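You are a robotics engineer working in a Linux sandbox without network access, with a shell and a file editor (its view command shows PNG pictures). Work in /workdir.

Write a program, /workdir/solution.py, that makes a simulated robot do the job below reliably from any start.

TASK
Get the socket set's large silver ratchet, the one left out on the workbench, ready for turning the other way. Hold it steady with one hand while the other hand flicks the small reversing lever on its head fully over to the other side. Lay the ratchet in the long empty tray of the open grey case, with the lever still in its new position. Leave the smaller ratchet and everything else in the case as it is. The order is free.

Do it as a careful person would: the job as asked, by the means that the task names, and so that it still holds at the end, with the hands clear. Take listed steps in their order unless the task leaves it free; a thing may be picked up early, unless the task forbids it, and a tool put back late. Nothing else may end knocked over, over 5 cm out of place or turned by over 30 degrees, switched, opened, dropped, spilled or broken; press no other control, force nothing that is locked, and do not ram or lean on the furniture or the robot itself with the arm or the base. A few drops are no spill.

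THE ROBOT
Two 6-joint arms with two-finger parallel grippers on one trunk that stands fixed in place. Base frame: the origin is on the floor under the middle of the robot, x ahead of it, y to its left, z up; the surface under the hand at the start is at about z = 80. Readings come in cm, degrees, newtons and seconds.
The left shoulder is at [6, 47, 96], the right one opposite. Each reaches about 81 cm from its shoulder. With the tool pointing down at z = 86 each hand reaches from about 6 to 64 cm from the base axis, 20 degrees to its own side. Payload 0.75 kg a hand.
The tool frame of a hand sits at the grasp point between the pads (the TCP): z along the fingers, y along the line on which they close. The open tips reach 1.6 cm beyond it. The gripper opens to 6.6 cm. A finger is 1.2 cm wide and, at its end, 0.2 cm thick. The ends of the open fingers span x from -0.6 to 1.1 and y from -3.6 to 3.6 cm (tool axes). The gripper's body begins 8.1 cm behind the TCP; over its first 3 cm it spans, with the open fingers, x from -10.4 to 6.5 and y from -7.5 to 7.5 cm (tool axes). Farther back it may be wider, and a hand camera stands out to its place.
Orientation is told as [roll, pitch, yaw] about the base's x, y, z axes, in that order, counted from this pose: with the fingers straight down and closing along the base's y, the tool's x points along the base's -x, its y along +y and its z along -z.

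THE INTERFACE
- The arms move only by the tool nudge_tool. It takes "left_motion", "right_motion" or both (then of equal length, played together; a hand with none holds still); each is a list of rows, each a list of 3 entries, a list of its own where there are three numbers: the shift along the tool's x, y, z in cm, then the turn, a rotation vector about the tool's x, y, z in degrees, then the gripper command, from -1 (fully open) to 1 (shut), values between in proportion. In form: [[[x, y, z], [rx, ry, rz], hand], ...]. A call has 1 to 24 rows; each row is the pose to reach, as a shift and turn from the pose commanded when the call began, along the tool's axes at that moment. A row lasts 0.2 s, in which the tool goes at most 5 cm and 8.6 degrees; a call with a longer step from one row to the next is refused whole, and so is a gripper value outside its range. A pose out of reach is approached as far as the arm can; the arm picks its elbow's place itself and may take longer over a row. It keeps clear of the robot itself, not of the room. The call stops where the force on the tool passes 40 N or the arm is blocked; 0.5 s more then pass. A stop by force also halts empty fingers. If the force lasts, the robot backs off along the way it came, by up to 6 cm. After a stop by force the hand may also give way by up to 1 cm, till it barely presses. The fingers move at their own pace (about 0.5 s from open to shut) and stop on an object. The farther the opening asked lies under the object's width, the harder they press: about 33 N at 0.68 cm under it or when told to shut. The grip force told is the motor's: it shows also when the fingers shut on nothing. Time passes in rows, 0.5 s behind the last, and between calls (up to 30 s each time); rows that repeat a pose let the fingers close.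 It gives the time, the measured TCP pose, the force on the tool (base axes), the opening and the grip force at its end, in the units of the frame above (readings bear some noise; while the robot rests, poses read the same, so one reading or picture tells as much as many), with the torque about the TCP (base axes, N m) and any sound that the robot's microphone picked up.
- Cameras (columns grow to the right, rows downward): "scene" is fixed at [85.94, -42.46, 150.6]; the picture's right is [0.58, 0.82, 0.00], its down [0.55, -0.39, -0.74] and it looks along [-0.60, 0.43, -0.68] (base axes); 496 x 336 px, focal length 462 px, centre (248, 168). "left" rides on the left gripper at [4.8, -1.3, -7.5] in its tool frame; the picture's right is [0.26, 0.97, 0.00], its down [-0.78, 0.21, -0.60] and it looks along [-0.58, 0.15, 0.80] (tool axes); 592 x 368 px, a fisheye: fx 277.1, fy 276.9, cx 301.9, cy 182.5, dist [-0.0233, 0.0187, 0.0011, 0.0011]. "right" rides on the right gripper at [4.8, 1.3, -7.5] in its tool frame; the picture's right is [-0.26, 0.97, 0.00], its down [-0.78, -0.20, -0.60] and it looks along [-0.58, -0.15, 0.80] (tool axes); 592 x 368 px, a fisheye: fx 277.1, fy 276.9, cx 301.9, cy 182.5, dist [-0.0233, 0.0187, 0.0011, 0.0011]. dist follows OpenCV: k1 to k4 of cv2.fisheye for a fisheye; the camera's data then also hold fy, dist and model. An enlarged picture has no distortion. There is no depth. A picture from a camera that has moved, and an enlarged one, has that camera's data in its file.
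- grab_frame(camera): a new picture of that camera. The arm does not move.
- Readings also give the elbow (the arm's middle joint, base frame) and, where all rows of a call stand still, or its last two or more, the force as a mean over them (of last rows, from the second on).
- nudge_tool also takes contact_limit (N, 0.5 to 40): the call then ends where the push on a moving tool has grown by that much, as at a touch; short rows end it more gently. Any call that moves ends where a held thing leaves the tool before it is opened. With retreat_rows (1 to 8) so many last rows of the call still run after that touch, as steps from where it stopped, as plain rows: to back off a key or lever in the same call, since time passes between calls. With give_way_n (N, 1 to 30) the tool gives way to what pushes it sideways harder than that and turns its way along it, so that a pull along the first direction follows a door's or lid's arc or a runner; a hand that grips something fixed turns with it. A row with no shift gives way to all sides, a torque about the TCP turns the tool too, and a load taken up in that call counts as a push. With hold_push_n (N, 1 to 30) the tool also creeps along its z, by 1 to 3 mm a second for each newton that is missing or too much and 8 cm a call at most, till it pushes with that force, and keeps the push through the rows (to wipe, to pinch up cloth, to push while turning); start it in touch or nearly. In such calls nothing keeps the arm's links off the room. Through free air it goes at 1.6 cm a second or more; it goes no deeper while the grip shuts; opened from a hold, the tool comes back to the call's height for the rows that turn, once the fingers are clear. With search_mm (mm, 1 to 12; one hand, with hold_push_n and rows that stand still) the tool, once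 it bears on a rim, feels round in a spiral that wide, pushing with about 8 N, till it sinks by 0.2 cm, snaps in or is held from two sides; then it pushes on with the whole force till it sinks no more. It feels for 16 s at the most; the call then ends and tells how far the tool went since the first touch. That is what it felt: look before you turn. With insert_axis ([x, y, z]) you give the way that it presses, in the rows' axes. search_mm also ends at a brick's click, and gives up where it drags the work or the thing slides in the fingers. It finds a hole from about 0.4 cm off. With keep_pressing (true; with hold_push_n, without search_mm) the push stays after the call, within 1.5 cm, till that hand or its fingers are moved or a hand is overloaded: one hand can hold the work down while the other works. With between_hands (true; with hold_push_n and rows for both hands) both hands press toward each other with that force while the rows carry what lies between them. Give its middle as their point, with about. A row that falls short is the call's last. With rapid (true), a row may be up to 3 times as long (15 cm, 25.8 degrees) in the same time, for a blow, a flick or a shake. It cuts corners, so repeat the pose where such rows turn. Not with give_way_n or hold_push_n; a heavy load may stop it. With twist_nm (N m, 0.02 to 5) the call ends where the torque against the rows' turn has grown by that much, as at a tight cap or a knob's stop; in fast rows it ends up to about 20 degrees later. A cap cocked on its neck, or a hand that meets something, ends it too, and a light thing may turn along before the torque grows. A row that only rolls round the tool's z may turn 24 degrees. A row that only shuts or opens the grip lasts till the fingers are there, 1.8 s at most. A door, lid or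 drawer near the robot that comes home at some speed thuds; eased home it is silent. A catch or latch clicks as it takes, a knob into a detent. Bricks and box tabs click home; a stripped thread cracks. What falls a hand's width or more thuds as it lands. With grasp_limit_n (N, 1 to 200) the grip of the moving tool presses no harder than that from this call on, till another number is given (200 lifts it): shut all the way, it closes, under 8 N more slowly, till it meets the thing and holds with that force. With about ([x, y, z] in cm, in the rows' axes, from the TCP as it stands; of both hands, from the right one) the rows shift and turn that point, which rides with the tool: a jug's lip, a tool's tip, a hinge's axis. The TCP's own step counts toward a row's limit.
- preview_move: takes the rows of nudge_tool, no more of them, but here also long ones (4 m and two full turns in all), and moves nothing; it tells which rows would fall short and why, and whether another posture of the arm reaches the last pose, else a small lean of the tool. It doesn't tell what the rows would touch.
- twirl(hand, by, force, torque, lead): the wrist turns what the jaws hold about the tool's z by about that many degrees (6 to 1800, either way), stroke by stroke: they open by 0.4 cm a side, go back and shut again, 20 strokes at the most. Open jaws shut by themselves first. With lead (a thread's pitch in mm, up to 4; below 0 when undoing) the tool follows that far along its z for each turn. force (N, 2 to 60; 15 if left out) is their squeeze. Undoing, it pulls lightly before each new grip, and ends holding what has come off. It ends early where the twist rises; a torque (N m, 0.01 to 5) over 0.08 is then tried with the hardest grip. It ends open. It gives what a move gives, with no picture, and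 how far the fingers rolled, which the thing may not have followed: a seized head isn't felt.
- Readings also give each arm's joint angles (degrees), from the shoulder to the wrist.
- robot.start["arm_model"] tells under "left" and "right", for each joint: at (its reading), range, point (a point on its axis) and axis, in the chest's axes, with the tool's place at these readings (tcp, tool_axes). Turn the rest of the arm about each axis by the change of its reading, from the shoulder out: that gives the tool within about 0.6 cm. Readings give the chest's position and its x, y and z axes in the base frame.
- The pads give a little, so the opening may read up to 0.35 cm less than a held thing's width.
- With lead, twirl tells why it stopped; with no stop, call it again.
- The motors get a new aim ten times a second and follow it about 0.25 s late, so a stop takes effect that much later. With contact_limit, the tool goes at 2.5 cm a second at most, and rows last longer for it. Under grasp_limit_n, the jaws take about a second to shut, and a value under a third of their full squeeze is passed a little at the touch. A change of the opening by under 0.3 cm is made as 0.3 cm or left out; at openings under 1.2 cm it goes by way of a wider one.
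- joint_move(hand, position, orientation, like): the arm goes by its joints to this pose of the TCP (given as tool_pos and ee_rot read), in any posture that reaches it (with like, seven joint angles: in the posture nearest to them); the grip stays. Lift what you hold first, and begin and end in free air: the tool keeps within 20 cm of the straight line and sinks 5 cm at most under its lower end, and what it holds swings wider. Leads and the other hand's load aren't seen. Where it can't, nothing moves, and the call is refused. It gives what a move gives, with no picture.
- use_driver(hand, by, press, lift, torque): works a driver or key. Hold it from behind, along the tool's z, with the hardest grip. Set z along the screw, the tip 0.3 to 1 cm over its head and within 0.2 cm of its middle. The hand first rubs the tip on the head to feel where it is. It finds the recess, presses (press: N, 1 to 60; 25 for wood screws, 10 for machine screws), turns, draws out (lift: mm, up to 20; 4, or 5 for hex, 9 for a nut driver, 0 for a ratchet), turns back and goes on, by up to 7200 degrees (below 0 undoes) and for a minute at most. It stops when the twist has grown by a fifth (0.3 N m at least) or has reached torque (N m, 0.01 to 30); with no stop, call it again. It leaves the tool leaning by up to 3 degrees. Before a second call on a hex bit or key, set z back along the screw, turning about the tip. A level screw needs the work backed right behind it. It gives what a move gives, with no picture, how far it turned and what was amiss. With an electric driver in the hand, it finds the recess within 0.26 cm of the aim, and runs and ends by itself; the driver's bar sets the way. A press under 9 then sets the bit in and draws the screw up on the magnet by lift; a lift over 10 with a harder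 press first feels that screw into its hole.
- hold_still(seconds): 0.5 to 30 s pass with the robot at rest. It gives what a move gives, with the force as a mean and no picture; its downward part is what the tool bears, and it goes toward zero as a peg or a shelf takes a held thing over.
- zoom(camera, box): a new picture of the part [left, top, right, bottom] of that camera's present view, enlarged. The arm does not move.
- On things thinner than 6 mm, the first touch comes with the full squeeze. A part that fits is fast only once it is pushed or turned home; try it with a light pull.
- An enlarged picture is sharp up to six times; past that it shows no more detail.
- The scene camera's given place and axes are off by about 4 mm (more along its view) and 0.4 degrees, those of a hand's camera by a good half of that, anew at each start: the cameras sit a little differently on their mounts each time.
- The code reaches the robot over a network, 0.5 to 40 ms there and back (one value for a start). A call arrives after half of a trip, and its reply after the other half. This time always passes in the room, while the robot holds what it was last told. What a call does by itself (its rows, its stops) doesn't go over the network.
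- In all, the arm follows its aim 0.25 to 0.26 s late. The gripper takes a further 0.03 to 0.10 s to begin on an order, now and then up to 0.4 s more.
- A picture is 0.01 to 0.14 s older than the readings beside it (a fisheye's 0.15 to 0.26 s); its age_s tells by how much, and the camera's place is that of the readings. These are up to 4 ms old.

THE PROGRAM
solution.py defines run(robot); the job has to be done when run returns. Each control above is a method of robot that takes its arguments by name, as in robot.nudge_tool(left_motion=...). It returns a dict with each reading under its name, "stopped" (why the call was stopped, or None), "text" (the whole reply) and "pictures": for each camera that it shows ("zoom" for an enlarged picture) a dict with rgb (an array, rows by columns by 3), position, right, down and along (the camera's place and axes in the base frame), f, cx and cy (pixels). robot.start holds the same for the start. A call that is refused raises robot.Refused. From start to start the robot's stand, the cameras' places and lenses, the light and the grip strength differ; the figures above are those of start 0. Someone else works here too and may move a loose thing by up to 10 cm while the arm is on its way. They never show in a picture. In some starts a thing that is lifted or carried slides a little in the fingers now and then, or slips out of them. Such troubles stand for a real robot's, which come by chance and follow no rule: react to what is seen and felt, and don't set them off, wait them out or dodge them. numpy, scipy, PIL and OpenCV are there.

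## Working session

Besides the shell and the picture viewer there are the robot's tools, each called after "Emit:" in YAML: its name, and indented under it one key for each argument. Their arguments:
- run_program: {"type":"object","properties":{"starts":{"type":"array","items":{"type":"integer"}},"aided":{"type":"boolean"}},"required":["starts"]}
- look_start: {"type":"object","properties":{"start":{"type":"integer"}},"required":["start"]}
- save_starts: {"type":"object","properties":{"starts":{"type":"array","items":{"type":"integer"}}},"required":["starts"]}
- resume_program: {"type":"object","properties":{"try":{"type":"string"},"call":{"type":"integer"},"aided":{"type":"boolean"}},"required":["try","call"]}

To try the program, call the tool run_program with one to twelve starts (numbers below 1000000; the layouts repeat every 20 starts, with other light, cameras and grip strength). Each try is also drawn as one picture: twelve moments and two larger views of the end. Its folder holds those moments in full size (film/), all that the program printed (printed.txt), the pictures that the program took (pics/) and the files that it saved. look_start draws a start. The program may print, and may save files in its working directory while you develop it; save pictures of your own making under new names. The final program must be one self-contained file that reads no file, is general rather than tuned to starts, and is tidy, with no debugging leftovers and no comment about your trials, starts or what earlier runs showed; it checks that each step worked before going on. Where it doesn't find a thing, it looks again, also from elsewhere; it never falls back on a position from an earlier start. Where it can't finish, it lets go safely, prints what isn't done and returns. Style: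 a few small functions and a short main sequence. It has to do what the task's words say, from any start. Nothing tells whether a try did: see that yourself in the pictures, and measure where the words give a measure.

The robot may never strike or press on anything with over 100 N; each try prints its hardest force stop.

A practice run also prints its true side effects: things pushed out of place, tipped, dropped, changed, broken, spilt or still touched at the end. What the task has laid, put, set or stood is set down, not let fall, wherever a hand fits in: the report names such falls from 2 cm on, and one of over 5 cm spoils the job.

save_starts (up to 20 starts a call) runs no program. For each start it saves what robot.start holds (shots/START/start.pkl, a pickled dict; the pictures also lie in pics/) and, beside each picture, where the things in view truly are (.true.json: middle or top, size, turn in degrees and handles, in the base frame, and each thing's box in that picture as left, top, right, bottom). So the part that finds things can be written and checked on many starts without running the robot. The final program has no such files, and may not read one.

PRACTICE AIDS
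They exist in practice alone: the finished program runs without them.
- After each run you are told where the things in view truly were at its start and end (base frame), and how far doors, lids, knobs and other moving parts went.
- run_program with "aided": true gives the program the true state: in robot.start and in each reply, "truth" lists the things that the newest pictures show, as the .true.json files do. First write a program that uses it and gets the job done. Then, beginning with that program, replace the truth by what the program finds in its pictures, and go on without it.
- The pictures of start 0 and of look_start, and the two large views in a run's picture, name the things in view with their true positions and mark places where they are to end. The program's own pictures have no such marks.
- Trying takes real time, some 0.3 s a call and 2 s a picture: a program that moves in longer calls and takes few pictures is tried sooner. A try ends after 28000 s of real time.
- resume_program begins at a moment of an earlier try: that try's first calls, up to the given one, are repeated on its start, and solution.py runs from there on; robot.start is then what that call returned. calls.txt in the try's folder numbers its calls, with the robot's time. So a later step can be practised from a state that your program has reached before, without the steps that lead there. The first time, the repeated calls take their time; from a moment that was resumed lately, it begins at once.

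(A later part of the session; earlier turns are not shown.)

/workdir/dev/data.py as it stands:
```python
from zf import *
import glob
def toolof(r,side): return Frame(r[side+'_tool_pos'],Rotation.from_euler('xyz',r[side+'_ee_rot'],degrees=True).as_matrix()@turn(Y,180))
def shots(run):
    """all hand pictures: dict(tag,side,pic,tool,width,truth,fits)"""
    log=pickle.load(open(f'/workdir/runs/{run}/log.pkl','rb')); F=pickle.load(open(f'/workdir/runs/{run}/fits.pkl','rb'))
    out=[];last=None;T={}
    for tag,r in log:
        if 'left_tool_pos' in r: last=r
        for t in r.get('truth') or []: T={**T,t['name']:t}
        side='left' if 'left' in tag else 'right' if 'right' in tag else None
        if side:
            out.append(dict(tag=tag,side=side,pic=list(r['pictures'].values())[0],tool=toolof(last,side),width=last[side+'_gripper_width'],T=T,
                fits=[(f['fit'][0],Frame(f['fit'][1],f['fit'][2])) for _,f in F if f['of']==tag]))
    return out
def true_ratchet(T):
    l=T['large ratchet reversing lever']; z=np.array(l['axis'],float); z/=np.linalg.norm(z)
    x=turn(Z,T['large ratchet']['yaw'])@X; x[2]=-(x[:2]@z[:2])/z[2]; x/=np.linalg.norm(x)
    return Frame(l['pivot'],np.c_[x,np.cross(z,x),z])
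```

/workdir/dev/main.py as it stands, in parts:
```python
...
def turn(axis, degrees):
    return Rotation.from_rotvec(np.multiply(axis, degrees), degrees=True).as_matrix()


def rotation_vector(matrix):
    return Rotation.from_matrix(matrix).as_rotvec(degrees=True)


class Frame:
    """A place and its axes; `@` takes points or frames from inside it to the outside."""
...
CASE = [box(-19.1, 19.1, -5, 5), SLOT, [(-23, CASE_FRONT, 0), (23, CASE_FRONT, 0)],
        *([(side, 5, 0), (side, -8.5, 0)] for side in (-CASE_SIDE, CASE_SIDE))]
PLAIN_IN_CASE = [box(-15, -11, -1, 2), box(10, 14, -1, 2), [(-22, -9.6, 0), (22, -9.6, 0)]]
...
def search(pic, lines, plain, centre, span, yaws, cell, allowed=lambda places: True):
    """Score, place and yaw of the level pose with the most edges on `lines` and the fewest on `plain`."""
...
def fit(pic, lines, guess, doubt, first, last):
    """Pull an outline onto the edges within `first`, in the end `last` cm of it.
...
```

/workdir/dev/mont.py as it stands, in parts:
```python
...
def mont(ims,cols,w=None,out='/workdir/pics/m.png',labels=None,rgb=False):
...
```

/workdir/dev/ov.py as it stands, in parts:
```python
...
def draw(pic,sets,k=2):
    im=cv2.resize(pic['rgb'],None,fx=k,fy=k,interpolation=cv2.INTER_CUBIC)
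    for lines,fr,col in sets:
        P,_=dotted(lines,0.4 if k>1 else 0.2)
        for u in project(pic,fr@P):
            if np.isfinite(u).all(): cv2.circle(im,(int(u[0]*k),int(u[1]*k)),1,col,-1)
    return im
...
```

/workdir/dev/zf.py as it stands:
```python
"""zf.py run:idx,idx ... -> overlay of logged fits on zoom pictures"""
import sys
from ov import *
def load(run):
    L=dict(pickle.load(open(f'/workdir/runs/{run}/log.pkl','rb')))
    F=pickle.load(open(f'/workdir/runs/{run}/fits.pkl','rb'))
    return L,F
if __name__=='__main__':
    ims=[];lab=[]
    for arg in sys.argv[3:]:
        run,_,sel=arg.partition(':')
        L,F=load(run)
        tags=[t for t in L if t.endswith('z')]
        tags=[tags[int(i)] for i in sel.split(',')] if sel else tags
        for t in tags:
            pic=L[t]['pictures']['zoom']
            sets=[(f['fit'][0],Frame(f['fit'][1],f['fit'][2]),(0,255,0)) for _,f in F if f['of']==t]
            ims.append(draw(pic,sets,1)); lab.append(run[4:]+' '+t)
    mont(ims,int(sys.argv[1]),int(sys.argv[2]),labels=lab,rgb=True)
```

```bash
cd /workdir/runs; sed -n '/^ 6[6-9] /,/^175 /p' 009_start9/notes.txt | grep -v "TRUE\|fit <" | cut -c1-200 | head -150
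```

```text
 66     right fingers 0 1.02 33.3 [ 39.38 -10.23  81.47] [-2.2, -4.3, 12.6]
 68 search_ratchet <[37.89 -3.67 81.96] yaw -78.6 n [ 0.01 -0.06]> 0.31 
 68 grasp <[37.99 -3.53 81.94] yaw -79.0 n [ 0.01 -0.06]> 
 69     left fingers 5.4 5.41 0.1 [ 25.85  26.07 100.84] [0.8, -3.3, -1.5]
 70     left at [37.96 -3.12 88.61] miss [0.03 0.11 0.2 ] lag [ 0.34  0.8  -0.66 -0.44  0.28  0.66] F [-13.2, 18.2, -0.8] w 5.41
 71 see_head  
 71 lever_angle -24 
 71 see_fingertip [-0.2   2.79  1.72] 
 72     left at [39.26 -3.16 86.99] miss [-0.32 -0.17  0.  ] lag [-0.15  0.93 -0.85  0.06  0.42 -0.33] F [-13.4, 16.7, 0.5] w 5.41
 73 see_head  tip at [ 0.84 -1.42  2.7 ]
 74     left at [39.75 -2.84 85.48] miss [ 0.01  0.03 -0.12] lag [-0.02  0.71  0.31 -0.27 -0.21  0.06] F [1.4, -3.0, 5.9] w 5.41
 75 see_head  tip at [ 0.73 -1.08  1.05]
 76     left at [39.96 -2.9  85.04] miss [ 0.05 -0.12  0.2 ] lag [-0.03  0.62  0.86 -0.38 -0.59  0.5 ] F [0.9, -2.6, 7.4] w 5.41
 77 see_head  tip at [ 0.81 -1.06  0.48]
 78     left at [39.99 -2.93 85.02] miss [ 0.03 -0.03  0.13] lag [-0.06  0.73  0.9  -0.26 -0.57  0.29] F [0.6, -2.0, 8.6] w 5.41
 79     left at [40.01 -2.93 85.02] miss [0.02 0.   0.15] lag [ 0.01  0.9   0.82 -0.48 -0.54  0.38] F [7.9, -10.5, 12.2] w 5.41
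 80     left at [40.02 -2.94 85.02] miss [ 0.01 -0.01  0.15] lag [ 0.02  1.05  0.81 -0.49 -0.58  0.27] F [1.9, -3.2, 11.9] w 5.41
 80 touch left True [40.02 -2.94 85.02] lowest 84.36
 81 see_head  tip at [ 0.85 -1.06  0.41]
 82     left fingers 4.61 4.64 0.8 [39.59 -3.01 84.35] [0.2, -3.9, 5.2]
 83     left fingers 4.21 4.26 1.2 [39.51 -3.06 84.32] [-6.8, 6.4, 1.2]
 84     left fingers 3.81 3.84 1.3 [39.43 -3.08 84.3 ] [-10.2, 5.1, 0.4]
 85     left fingers 3.41 3.49 2.1 [39.36 -3.09 84.42] [-4.4, -4.0, 1.0]
 86     left fingers 3.01 3.1 3.6 [39.34 -3.14 84.46] [-7.6, -3.8, -1.5]
 87     left fingers 2.61 2.82 12.5 [39.46 -3.11 84.52] [-10.7, 0.5, 0.0]
 88     left fingers 2.21 2.78 31.5 [39.52 -3.1  84.54] [-13.2, 0.2, -1.3]
 89     left fingers 1.81 2.78 31.0 [39.7  -3.1  84.62] [-16.5, 6.6, -3.2]
 90     left fingers 1.41 2.72 30.1 [39.74 -3.12 84.8 ] [-18.0, 6.3, -6.5]
 91     left fingers 1.01 2.72 29.0 [39.9  -3.23 84.8 ] [4.5, -24.0, -3.3]
 92     left fingers 0.61 2.69 28.7 [39.87 -3.14 84.83] [-7.4, -10.3, -6.6]
 93 !! stopped in row 2 (left hand): the held thing left the tool; the commanded pose is now the measured one []
 94     left fingers 1.61 1.6 0.2 [39.22 -3.69 85.03] [-3.9, 6.1, -1.3]
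 95     left at [39.29 -3.5  86.76] miss [ 0.07  0.19 -1.27] lag [ 0.   -1.54 -0.84  0.12  0.51 -0.11] F [-0.1, 0.1, -9.2] w 1.6
 96     left at [39.33 -3.64 87.99] miss [ 0.11  0.05 -0.04] lag [ 0.04 -1.83 -0.27  0.48 -0.06 -0.51] F [0.2, -1.1, -8.8] w 1.6
 97     left fingers 5.4 5.41 0.2 [39.36 -3.77 88.4 ] [14.2, -18.0, -2.5]
 98     left at [38.09 -2.74 89.32] miss [-0.13 -0.1  -0.16] lag [ 0.17 -1.87  0.73 -0.02 -0.29  0.2 ] F [14.9, -18.8, -3.6] w 5.41
 99 see_head  tip at [-0.29 -3.12  4.87]
 99 lever_angle -22 
 99 see_fingertip [-0.2   2.8   1.72] 
100     left at [40.3  -3.23 87.71] miss [-0.11 -0.05  0.33] lag [-0.31  0.96 -0.44  0.62  0.04 -0.85] F [-14.7, 18.0, -1.3] w 5.41
101 see_head  tip at [ 0.65 -1.2   3.21]
102     left at [40.59 -3.   85.35] miss [-0.02  0.19 -0.43] lag [-0.08  0.8   0.06  0.09 -0.18 -0.17] F [-10.3, 12.3, 1.7] w 5.41
103 see_head  tip at [ 0.66 -1.21  0.78]
104     left at [40.8  -3.11 85.27] miss [-0.08 -0.1   0.29] lag [-0.07  1.06  0.03 -0.5  -0.23  0.26] F [-4.6, 4.4, 5.9] w 5.41
105 see_head  tip at [ 0.85 -1.05  0.64]
106     left at [40.79 -3.15 85.03] miss [-0.01 -0.04 -0.09] lag [-0.11  0.94  0.09 -0.5  -0.16  0.24] F [1.4, -2.2, 6.7] w 5.41
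107     left at [40.83 -3.18 84.95] miss [ 0.04 -0.03  0.07] lag [-0.14  1.01  0.06 -0.36 -0.03  0.11] F [1.6, -3.5, 4.8] w 5.41
108     left at [40.83 -3.18 84.91] miss [0.   0.   0.11] lag [-0.14  1.1   0.12 -0.33 -0.17  0.07] F [-1.4, -0.8, 6.7] w 5.41
109     left at [40.85 -3.21 84.76] miss [ 0.02 -0.03  0.  ] lag [-0.16  1.11  0.08 -0.3   0.01  0.04] F [3.5, -5.9, 5.7] w 5.41
110     left at [40.81 -3.17 84.62] miss [-0.04  0.04  0.01] lag [-0.18  1.19 -0.03 -0.23 -0.04 -0.02] F [-3.4, 2.7, 5.0] w 5.41
111     left at [40.83 -3.22 84.51] miss [ 0.02 -0.05  0.04] lag [-0.2   1.1   0.22 -0.19 -0.19 -0.09] F [-2.3, -0.5, 6.0] w 5.41
112     left at [40.84 -3.26 84.33] miss [ 0.01 -0.04 -0.03] lag [-0.2   1.04  0.23 -0.27 -0.08 -0.03] F [-2.0, -0.2, 5.6] w 5.41
112 touch left False [40.84 -3.26 84.33] lowest 84.45
113 see_head  tip at [ 1.08 -1.25 -0.33]
114     left fingers 4.61 4.64 0.7 [40.65 -3.37 84.22] [-0.7, -2.8, 5.1]
115     left fingers 4.21 4.26 0.7 [40.53 -3.41 84.19] [-5.7, 2.2, 5.4]
116     left fingers 3.81 3.81 1.5 [40.42 -3.47 84.18] [-2.6, -3.5, 4.8]
117     left fingers 3.41 3.49 2.4 [40.32 -3.49 83.99] [-13.2, 5.8, 0.4]
118     left fingers 3.01 3.07 2.7 [40.24 -3.51 83.98] [-18.7, 11.5, -0.2]
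119     left fingers 2.61 2.72 5.4 [40.2  -3.52 84.  ] [-7.1, -3.7, 1.2]
120     left fingers 2.21 2.43 13.0 [40.24 -3.58 84.17] [-15.1, 2.5, 0.1]
121     left fingers 1.81 2.18 18.8 [40.39 -3.71 84.29] [-9.8, -5.4, 0.0]
122     left fingers 1.41 2.05 29.3 [40.36 -3.7  84.28] [-14.2, -3.5, -1.2]
123     left fingers 1.01 2.05 29.1 [40.39 -3.68 84.29] [-5.7, -15.8, 0.4]
124     left fingers 0.61 2.05 28.1 [40.44 -3.67 84.24] [1.2, -27.0, 1.5]
126     left fingers 2.5 2.5 0.2 [40.18 -3.86 84.59] [1.9, -5.2, -1.5]
127     left at [40.19 -3.68 87.33] miss [ 0.01  0.18 -0.26] lag [-0.2  -1.54 -0.7   0.01  0.13  0.08] F [-0.3, -0.5, -8.5] w 2.5
128     left fingers 5.4 5.41 0.0 [40.26 -3.68 87.57] [9.6, -13.7, -4.6]
129     left at [39.09 -2.47 88.94] miss [-0.14  0.25 -0.6 ] lag [ 0.19 -1.47 -0.13 -0.07  0.33  0.25] F [16.8, -19.7, -3.1] w 5.41
130 see_head  tip at [-0.34 -2.44  4.34]
130 lever_angle -20 
130 see_fingertip [-0.18  2.79  1.7 ] 
131     left at [40.65 -3.08 87.85] miss [-0.03  0.02  0.35] lag [-0.03  0.96 -0.49 -0.03 -0.02 -0.17] F [-16.1, 17.9, -0.8] w 5.41
132 see_head  tip at [ 0.51 -1.07  3.3 ]
133     left at [40.87 -3.27 86.03] miss [ 0.07 -0.15  0.18] lag [-0.18  0.95  0.24  0.42 -0.02 -0.7 ] F [1.4, -2.8, 5.7] w 5.41
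134 see_head  tip at [ 0.95 -1.06  1.48]
135     left at [40.88 -3.1  84.91] miss [-0.12 -0.09 -0.04] lag [-0.23  0.78  0.49  0.11 -0.31 -0.43] F [0.6, -2.0, 5.8] w 5.41
136 see_head  tip at [ 0.87 -1.17  0.32]
137     left at [40.88 -3.12 84.8 ] miss [ 0.   -0.02  0.04] lag [-0.21  0.8   0.51 -0.03 -0.31 -0.42] F [-0.2, -1.5, 5.8] w 5.41
138     left at [40.89 -3.15 84.76] miss [ 0.01 -0.03  0.11] lag [-0.19  0.85  0.61 -0.12 -0.41 -0.29] F [0.9, -2.7, 7.1] w 5.41
139     left at [40.86 -3.15 84.59] miss [-0.03  0.   -0.02] lag [-0.21  0.95  0.35 -0.19 -0.15 -0.33] F [2.1, -5.3, 5.1] w 5.41
140     left at [40.81 -3.1  84.3 ] miss [-0.05  0.05 -0.14] lag [-0.23  0.87  0.27 -0.11 -0.18 -0.46] F [-5.6, 4.9, 4.3] w 5.41
140 touch left False [40.81 -3.1  84.3 ] lowest 84.40
141 see_head  tip at [ 0.93 -1.36 -0.3 ]
142     left at [40.83 -2.96 86.61] miss [ 0.02  0.14 -0.69] lag [-0.23 -1.74 -0.55  0.18  0.19  0.  ] F [-0.6, -0.3, -9.1] w 5.41
143     left fingers 5.4 5.41 0.1 [40.86 -2.95 86.7 ] [0.6, -2.1, -9.0]
144     left at [39.28 -2.72 89.49] miss [-0.04 -0.08 -0.03] lag [ 0.16 -1.79  0.45 -0.19  0.06  0.33] F [14.5, -18.1, -3.8] w 5.41
145 see_head  tip at [-0.28 -2.19  4.93]
145 lever_angle -20 
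145 see_fingertip [-0.23  2.75  1.73] 
146     left at [40.67 -3.27 87.86] miss [0.11 0.02 0.32] lag [-0.17  0.99 -0.55  0.37  0.03 -0.56] F [-15.6, 17.3, -0.1] w 5.41
147 see_head  tip at [ 0.56 -0.94  3.24]
148     left at [40.57 -3.22 85.67] miss [-0.13  0.05 -0.23] lag [-0.17  0.85  0.23  0.13 -0.23  0.02] F [-1.7, 1.5, 4.4] w 5.41
149 see_head  tip at [ 0.73 -1.32  1.05]
150     left at [40.91 -3.19 85.09] miss [-0.05 -0.08  0.06] lag [-0.22  0.9   0.19 -0.04 -0.12  0.19] F [-2.6, 2.0, 4.7] w 5.41
151 see_head  tip at [ 0.89 -1.05  0.43]
152     left at [40.94 -3.21 85.01] miss [ 0.03 -0.02  0.07] lag [-0.2   0.87  0.39 -0.02 -0.28  0.15] F [-0.8, 0.5, 5.1] w 5.41
153     left at [40.92 -3.25 84.83] miss [-0.02 -0.04 -0.03] lag [-0.21  0.83  0.38 -0.16 -0.19  0.15] F [-2.9, 2.5, 4.5] w 5.41
154     left at [40.93 -3.27 84.78] miss [ 0.01 -0.02  0.1 ] lag [-0.22  0.86  0.54 -0.13 -0.37  0.09] F [0.0, -2.9, 5.6] w 5.41
155     left at [40.91 -3.26 84.55] miss [-0.02  0.01 -0.08] lag [-0.23  0.93  0.21 -0.17  0.01 -0.03] F [3.5, -5.6, 5.4] w 5.41
156     left at [40.92 -3.26 84.47] miss [0.01 0.   0.07] lag [-0.19  0.93  0.36 -0.26 -0.2   0.03] F [-1.0, -1.1, 5.6] w 5.41
156 touch left False [40.92 -3.26 84.47] lowest 84.47
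157 see_head  tip at [ 1.04 -1.13 -0.18]
158     left fingers 4.61 4.64 0.7 [40.7  -3.39 84.34] [-4.4, 1.9, 3.8]
159     left fingers 4.21 4.26 1.0 [40.57 -3.45 84.17] [3.6, -9.3, 4.5]
160     left fingers 3.81 3.81 1.7 [40.43 -3.48 84.12] [-13.4, 8.4, 0.7]
161     left fingers 3.41 3.49 2.0 [40.3  -3.46 84.14] [-13.5, 9.0, 0.9]
162     left fingers 3.01 3.1 2.9 [40.25 -3.51 84.16] [-13.8, 5.5, 0.5]
163     left fingers 2.61 2.69 3.4 [40.36 -3.59 84.21] [-5.3, -7.8, 2.0]
164     left fingers 2.21 2.53 18.1 [40.41 -3.62 84.2 ] [-2.5, -10.6, 0.7]
165     left fingers 1.81 2.27 25.9 [40.44 -3.67 84.23] [-2.7, -14.6, -1.9]
166     left fingers 1.41 2.24 32.4 [40.48 -3.67 84.26] [-3.3, -17.2, -2.4]
167     left fingers 1.01 2.24 32.2 [40.5  -3.65 84.28] [-4.6, -19.2, -2.7]
168     left fingers 0.61 2.24 32.0 [40.42 -3.54 84.34] [2.0, -24.4, -0.7]
169 !! stopped in row 2 (left hand): the held thing left the tool; the commanded pose is now the measured one []
170     left fingers 1.8 1.79 0.1 [39.86 -4.21 84.81] [-1.2, 0.6, 0.4]
171     left at [39.88 -4.16 87.45] miss [ 0.02  0.05 -0.36] lag [ 0.05 -1.85 -0.29 -0.19  0.03  0.28] F [0.1, -0.4, -8.8] w 1.79
172     left fingers 5.4 5.41 0.1 [39.94 -4.19 87.78] [8.5, -10.1, -4.6]
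173     left at [39.26 -2.81 89.57] miss [ 0.   -0.05  0.04] lag [ 0.03 -1.6   0.4   0.12 -0.06 -0.16] F [16.1, -19.5, -2.0] w 5.41
174 see_head  tip at [-0.21 -2.57  5.03]
174 lever_angle -20 
174 reverse_lever TROUBLE the lever did not go over
175     left at [39.25 -2.71 91.84] miss [-0.01  0.1  -0.16] lag [ 0.09 -1.63 -0.45  0.09  0.03 -0.02] F [0.7, -0.2, -8.7] w 5.41
```

```bash
cd /workdir/dev; python cal.py 008_start1 008_start2 009_start6 009_start3 007_start2 006_start2 2>&1 | grep -v "^   [0-9]*right " ; cat > k1.py <<'EOF'
from data import *
ims=[]
for run in ['008_start1','008_start2','009_start6','007_start2','006_start2']:
    try: S=shots(run)
    except Exception as e: print(run,e); continue
    for s in S:
        for lines,fr in s['fits']:
            if len(lines)==len(CASE) and abs(np.array(lines[0])[0][0]+19.1)<.01:
                T=s['T']['case parts tray']; true=Frame(np.array(T['top'])+[0.25,0,3.1],turn(Z,-90))
                f=fr
                for first in (1.2,0.6):
                    f,share=fit(s['pic'],CASE,f,[2,2,2,5,5,5],first,0.2)
                    R=true.axes@f.axes.T
                    w=rotation_vector(R)
                    p=s['tool'].pos+R@(f.pos-s['tool'].pos)
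                    print(run,s['tag'],'share %.2f'%share,'skew tool',-(s['tool'].axes.T@w),'pos err',p-true.pos,'before',fr@[5,0,0]-true@[5,0,0])
                ims.append(draw(s['pic'],[(CASE,fr,(255,0,0)),(CASE,f,(0,255,0))],2))
mont(ims,2,900,rgb=True)
EOF
python k1.py
```

```text
008_start1 skew(tool) [-1.3  0.9 -2.8] shift [-0.12  0.21  0.15]
   103rightT  err [0.3 0.  0.2] res [-0.1  0.4  0.1] yaw 1.7/0.2
008_start2 skew(tool) [ 1.1 -1.5 -1.9] shift [ 0.24  0.11 -0.41]
   62rightT   err [-0.  -0.4 -0.1] res [ 0.2  0.2 -0.4] yaw 1.5/0.1
009_start6 skew(tool) [-2.3 -0.4  0.2] shift [-0.    0.33 -0.44]
   119rightT  err [ 0.2 -0.3  0.3] res [ 0.2  0.5 -0.6] yaw -1.7/0.3
009_start3 skew(tool) [ 1.2 -3.6 -0.5] shift [-0.21 -0.09 -0.38]
   142rightT  err [-0.4 -0.3 -0.3] res [ 0.1 -0.5 -0.2] yaw 0.2/-0.5
007_start2 skew(tool) [ 1.  -2.8 -2.3] shift [ 0.03  0.4  -0.28]
Traceback (most recent call last):
  File "/workdir/dev/cal.py", line 22, in <module>
    O=[o for o in obs(run) if o[1]=='right']
                  ~~~^^^^^
  File "/workdir/dev/cal.py", line 5, in obs
    log=pickle.load(open(f'/workdir/runs/{run}/log.pkl','rb')); F=pickle.load(open(f'/workdir/runs/{run}/fits.pkl','rb'))
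                                                                              ~~~~^^^^^^^^^^^^^^^^^^^^^^^^^^^^^^^^^^^^^^
FileNotFoundError: [Errno 2] No such file or directory: '/workdir/runs/006_start2/fits.pkl'
008_start1 103right share 0.93 skew tool [-0.53  0.64 -2.27] pos err [0.01 0.01 0.3 ] before [0.34 0.03 0.2 ]
008_start1 103right share 0.93 skew tool [-1.93  0.72 -3.02] pos err [-0.35  0.02  0.26] before [0.34 0.03 0.2 ]
008_start2 62right share 0.93 skew tool [ 0.33 -0.49 -1.92] pos err [-0.1  -0.17 -0.27] before [-0.01 -0.39 -0.14]
008_start2 62right share 0.93 skew tool [-0.19 -0.71 -2.32] pos err [-0.25 -0.07 -0.28] before [-0.01 -0.39 -0.14]
009_start6 119right share 0.95 skew tool [-2.21 -0.8   0.47] pos err [-0.21  0.02  0.39] before [ 0.2  -0.28  0.25]
009_start6 119right share 0.94 skew tool [-3.54 -0.83 -0.28] pos err [-0.56  0.06  0.35] before [ 0.2  -0.28  0.25]
006_start2 [Errno 2] No such file or directory: '/workdir/runs/006_start2/fits.pkl'
```

View /workdir/pics/m.png

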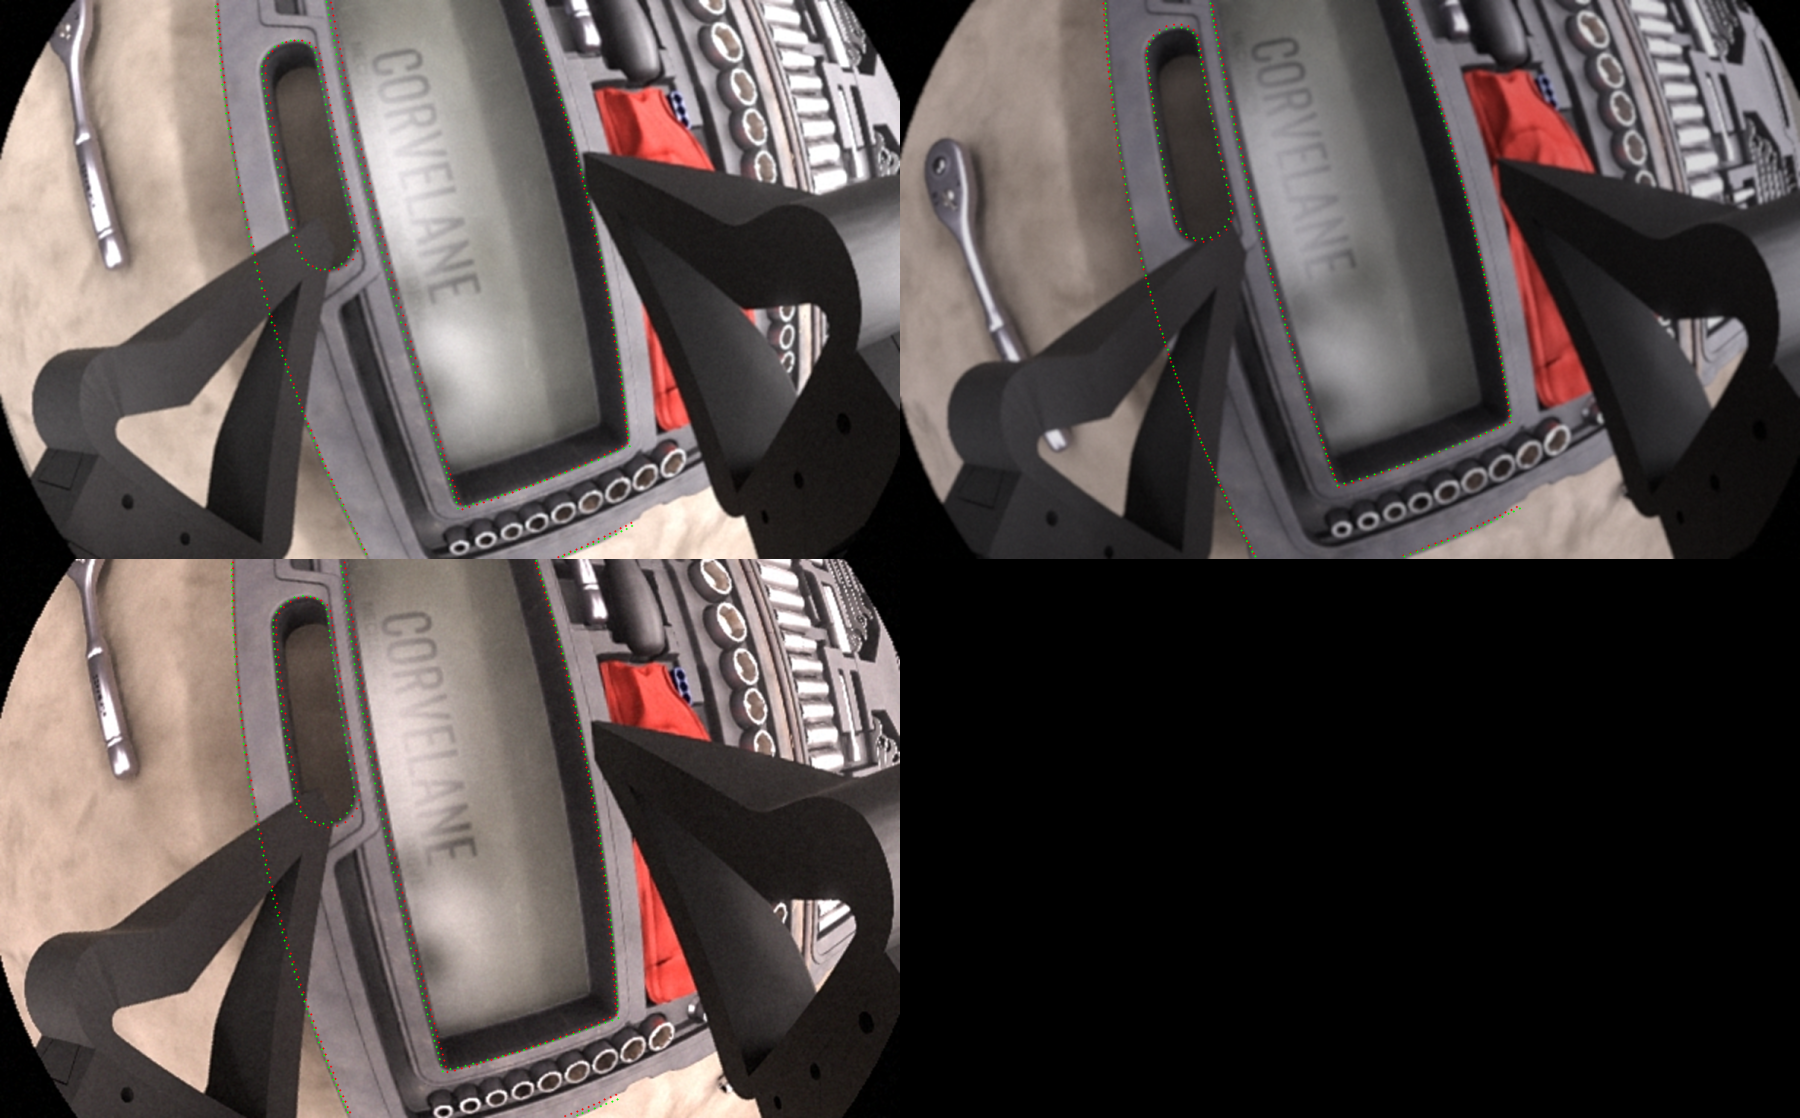

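```bash
cd /workdir/dev; cat > k2.py <<'EOF'
from data import *
import time
ims=[]
for run in ['008_start1','008_start2','009_start6']:
    S=[s for s in shots(run) if s['side']=='right' and not s['tag'].endswith('z')]
    for s in S[-3:-1]:
        T=s['T']['case parts tray']; true=Frame(np.array(T['top'])+[0.25,0,3.1],turn(Z,-90))
        t=time.time()
        score,place,yaw=search(s['pic'],CASE,PLAIN_IN_CASE,true.pos,12,-90+np.arange(-15,16,1.5),0.2)
        f,share=fit(s['pic'],CASE,Frame(place,turn(Z,yaw)),[1,1,1,0.1,0.1,2],0.8,0.25)
        print(run,s['tag'],s['tool'].pos,'score %.2f share %.2f'%(score,share),place-true.pos,yaw,f.pos-true.pos,'%.1f'%f.yaw,'%.1fs'%(time.time()-t))
        ims.append(draw(s['pic'],[(CASE,f,(0,255,0))],2))
mont(ims,2,800,rgb=True)
EOF
python k2.py
```

```text
008_start1 128right [42.78 -6.63 87.66] score 0.12 share 0.81 [7.4 0.8 0. ] -87.0 [7.34 0.79 0.  ] -86.9 0.3s
008_start1 130right [ 64.99 -19.77  87.37] score 0.09 share 0.63 [-5.6 -6.   0. ] -88.5 [-5.63 -5.96 -0.12] -88.4 0.2s
008_start2 84right [37.14 -3.75 87.33] score 0.18 share 0.66 [-1.   0.6  0. ] -87.0 [-0.85  0.58 -0.05] -86.7 0.2s
008_start2 89right [59.36 -5.28 87.39] score 0.09 share 0.49 [-6. -5.  0.] -105.0 [-5.98 -5.03 -0.19] -104.8 0.2s
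009_start6 140right [42.64 -4.57 88.26] score 0.03 share 0.00 [12. -9.  0.] -91.5 [12.02 -9.    0.04] -91.5 0.2s
009_start6 145right [ 65.15 -20.1   88.13] score 0.07 share 0.88 [ 0.  -0.2  0. ] -93.0 [-0.07 -0.22  0.09] -92.9 0.2s
```

View /workdir/pics/m.png

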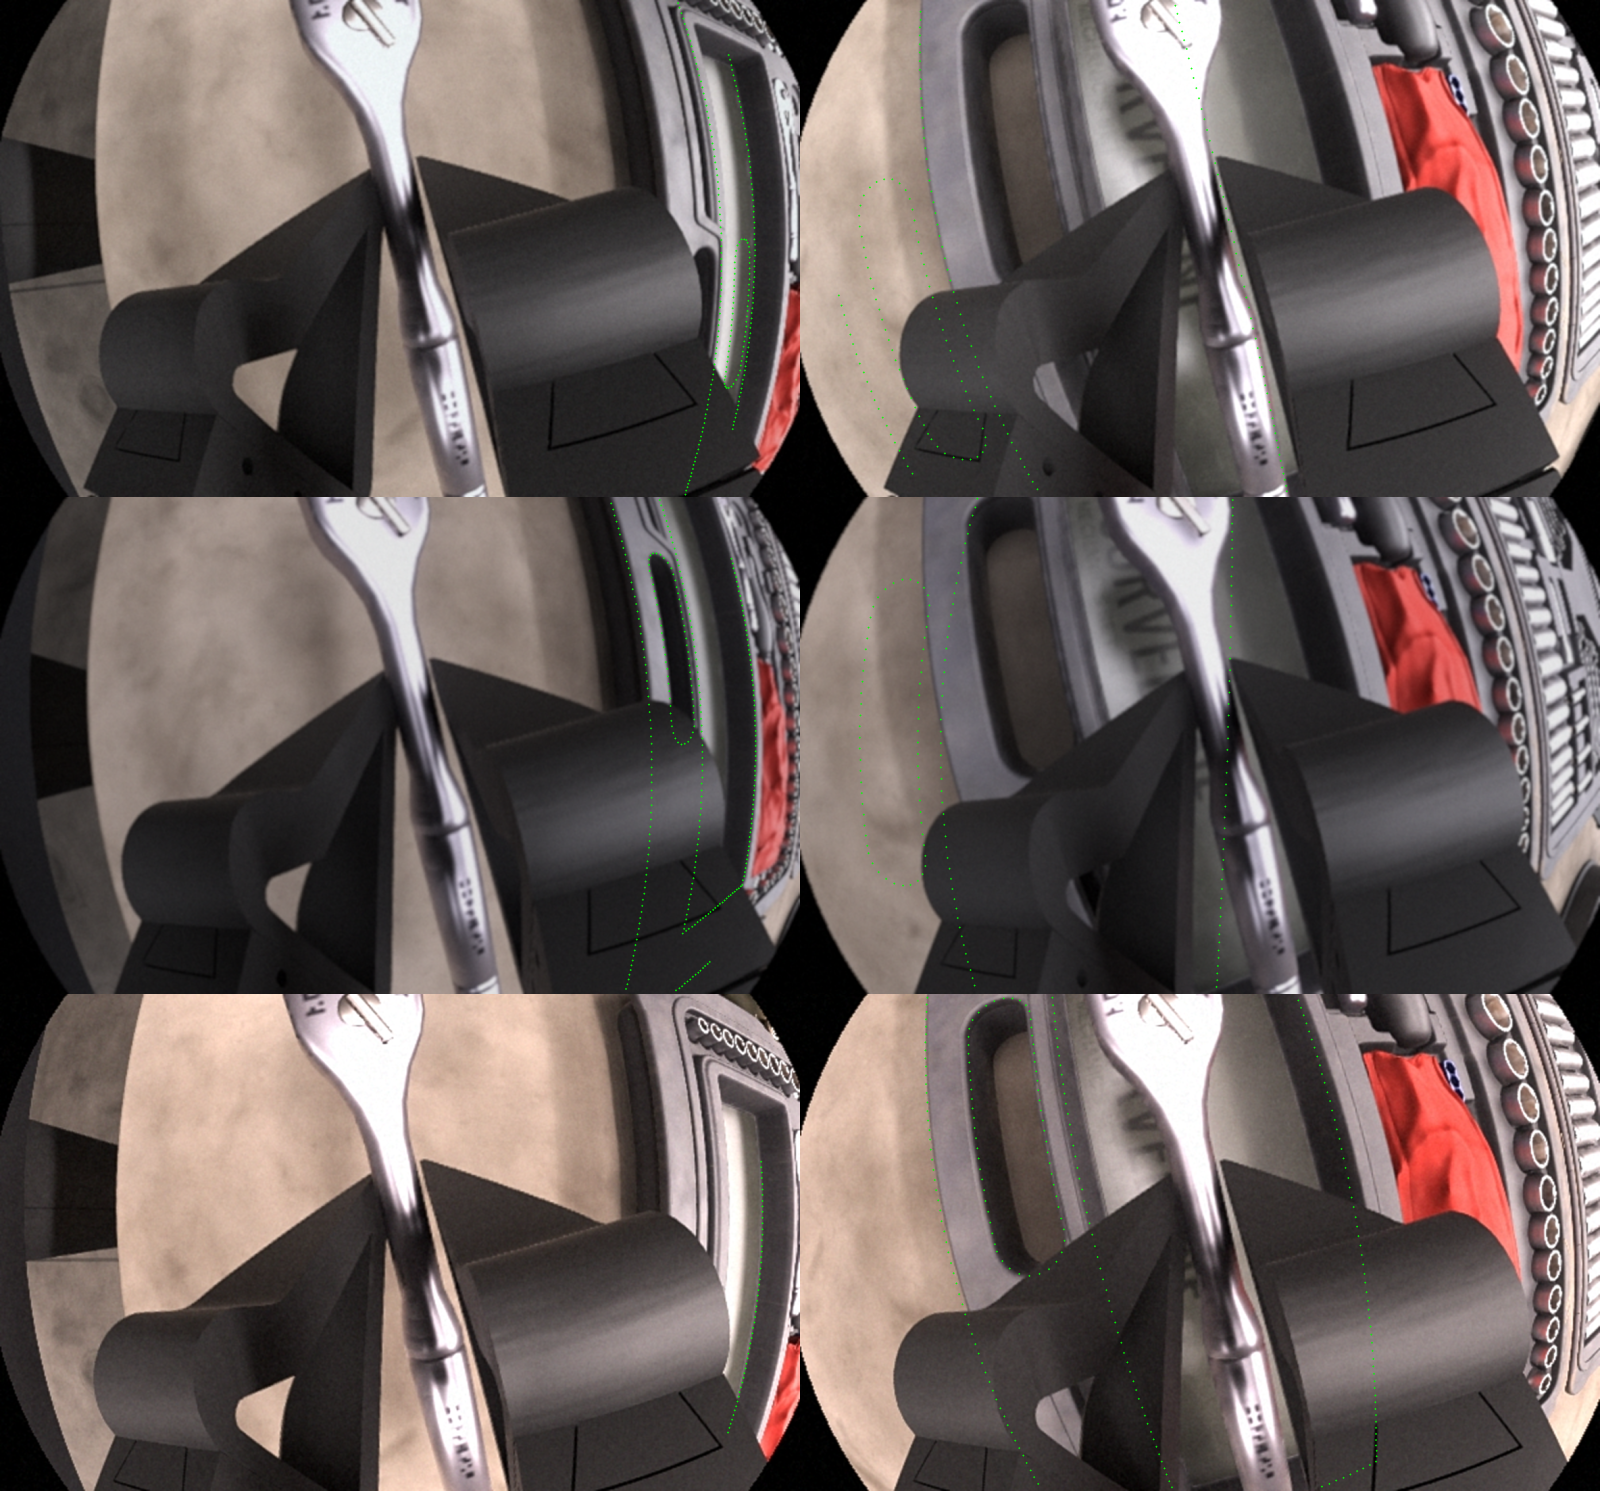

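```bash
cd /workdir; ls shots/0 shots/0/pics; python -c "
import json,glob
for f in glob.glob('shots/0/pics/*scene*.true.json'):
    d=json.load(open(f))
    for t in (d if isinstance(d,list) else d.get('things',d)): print(t)
"; ls runs/009_start6 runs/009_start6/film; cat runs/009_start6/printed.txt | tail -20
```

```text
shots/0:
pics
start.pkl

shots/0/pics:
000_left.json
000_left.png
000_left.true.json
000_right.json
000_right.png
000_right.true.json
000_scene.json
000_scene.png
000_scene.true.json
{'name': 'large ratchet', 'centre': [34.5, -14.4, 81.3], 'size': [20.4, 3.5, 1.6], 'yaw': -80.0, 'tilt': 3, 'foot_top_z': [80.0, 82.7], 'box': [170, 194, 251, 261]}
{'name': 'large ratchet reversing lever', 'centre': [33.3, -8.5, 82.5], 'handles': [[33.2, -9.0, 82.6]], 'moves': 'turns', 'axis': [0.01, -0.06, 1.0], 'pivot': [33.4, -8.3, 82.4], 'now': -24.0, 'shut_open': [-24.0, 24.0]}
{'name': 'case parts tray', 'top': [56.9, -10.0, 80.8], 'size': [36.0, 8.8], 'yaw': -90.0}
{'name': 'large ratchet release button', 'centre': [33.0, -6.2, 82.6], 'moves': 'slides', 'axis': [-0.01, 0.06, -1.0], 'now': -0.0, 'shut_open': [0.0, 0.2]}
{'name': 'quarter drive socket', 'centre': [51.4, -31.8, 82.6], 'size': [1.2, 1.2, 2.5], 'yaw': -21.0, 'tilt': 0, 'foot_top_z': [81.3, 83.8]}
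{'name': 'quarter drive socket', 'centre': [51.4, 12.0, 82.6], 'size': [1.2, 1.2, 2.5], 'yaw': 98.0, 'tilt': 0, 'foot_top_z': [81.3, 83.8], 'box': [368, 211, 376, 222]}
{'name': 'quarter drive socket', 'centre': [52.9, -31.8, 82.6], 'size': [1.2, 1.2, 2.5], 'yaw': -173.0, 'tilt': 0, 'foot_top_z': [81.3, 83.8]}
{'name': 'quarter drive socket', 'centre': [52.8, 12.0, 82.6], 'size': [1.2, 1.2, 2.5], 'yaw': -9.0, 'tilt': 0, 'foot_top_z': [81.3, 83.8], 'box': [374, 215, 381, 226]}
{'name': 'quarter drive socket', 'centre': [54.4, -31.8, 82.6], 'size': [1.2, 1.2, 2.5], 'yaw': 159.0, 'tilt': 0, 'foot_top_z': [81.3, 83.8]}
{'name': 'quarter drive socket', 'centre': [54.2, 12.0, 82.6], 'size': [1.3, 1.3, 2.5], 'yaw': 36.0, 'tilt': 0, 'foot_top_z': [81.3, 83.8], 'box': [378, 219, 387, 230]}
{'name': 'quarter drive socket', 'centre': [55.9, -31.8, 82.6], 'size': [1.3, 1.3, 2.5], 'yaw': -12.0, 'tilt': 0, 'foot_top_z': [81.3, 83.8]}
{'name': 'quarter drive socket', 'centre': [55.7, 12.0, 82.6], 'size': [1.4, 1.4, 2.5], 'yaw': -105.0, 'tilt': 0, 'foot_top_z': [81.3, 83.8], 'box': [384, 224, 393, 236]}
{'name': 'quarter drive socket', 'centre': [57.5, -31.8, 82.6], 'size': [1.4, 1.4, 2.5], 'yaw': 81.0, 'tilt': 0, 'foot_top_z': [81.3, 83.8]}
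{'name': 'quarter drive socket', 'centre': [57.4, 12.0, 82.6], 'size': [1.6, 1.6, 2.5], 'yaw': 90.0, 'tilt': 0, 'foot_top_z': [81.3, 83.8], 'box': [390, 229, 400, 241]}
{'name': 'quarter drive socket', 'centre': [59.2, -31.8, 82.6], 'size': [1.6, 1.6, 2.5], 'yaw': 153.0, 'tilt': 0, 'foot_top_z': [81.3, 83.8]}
{'name': 'flange nut', 'centre': [56.0, 18.2, 82.3], 'size': [1.6, 1.6, 0.7], 'yaw': -90.0, 'tilt': 0, 'foot_top_z': [82.0, 82.7], 'box': [406, 216, 415, 223]}
runs/009_start6:
calls.txt
film
film.png
fits.pkl
log.pkl
notes.txt
pics
printed.txt
solution.py

runs/009_start6/film:
00_0s.png
01_12s.png
02_28s.png
03_44s.png
04_62s.png
05_79s.png
06_90s.png
07_108s.png
08_127s.png
09_152s.png
10_178s.png
11_202s.png
```

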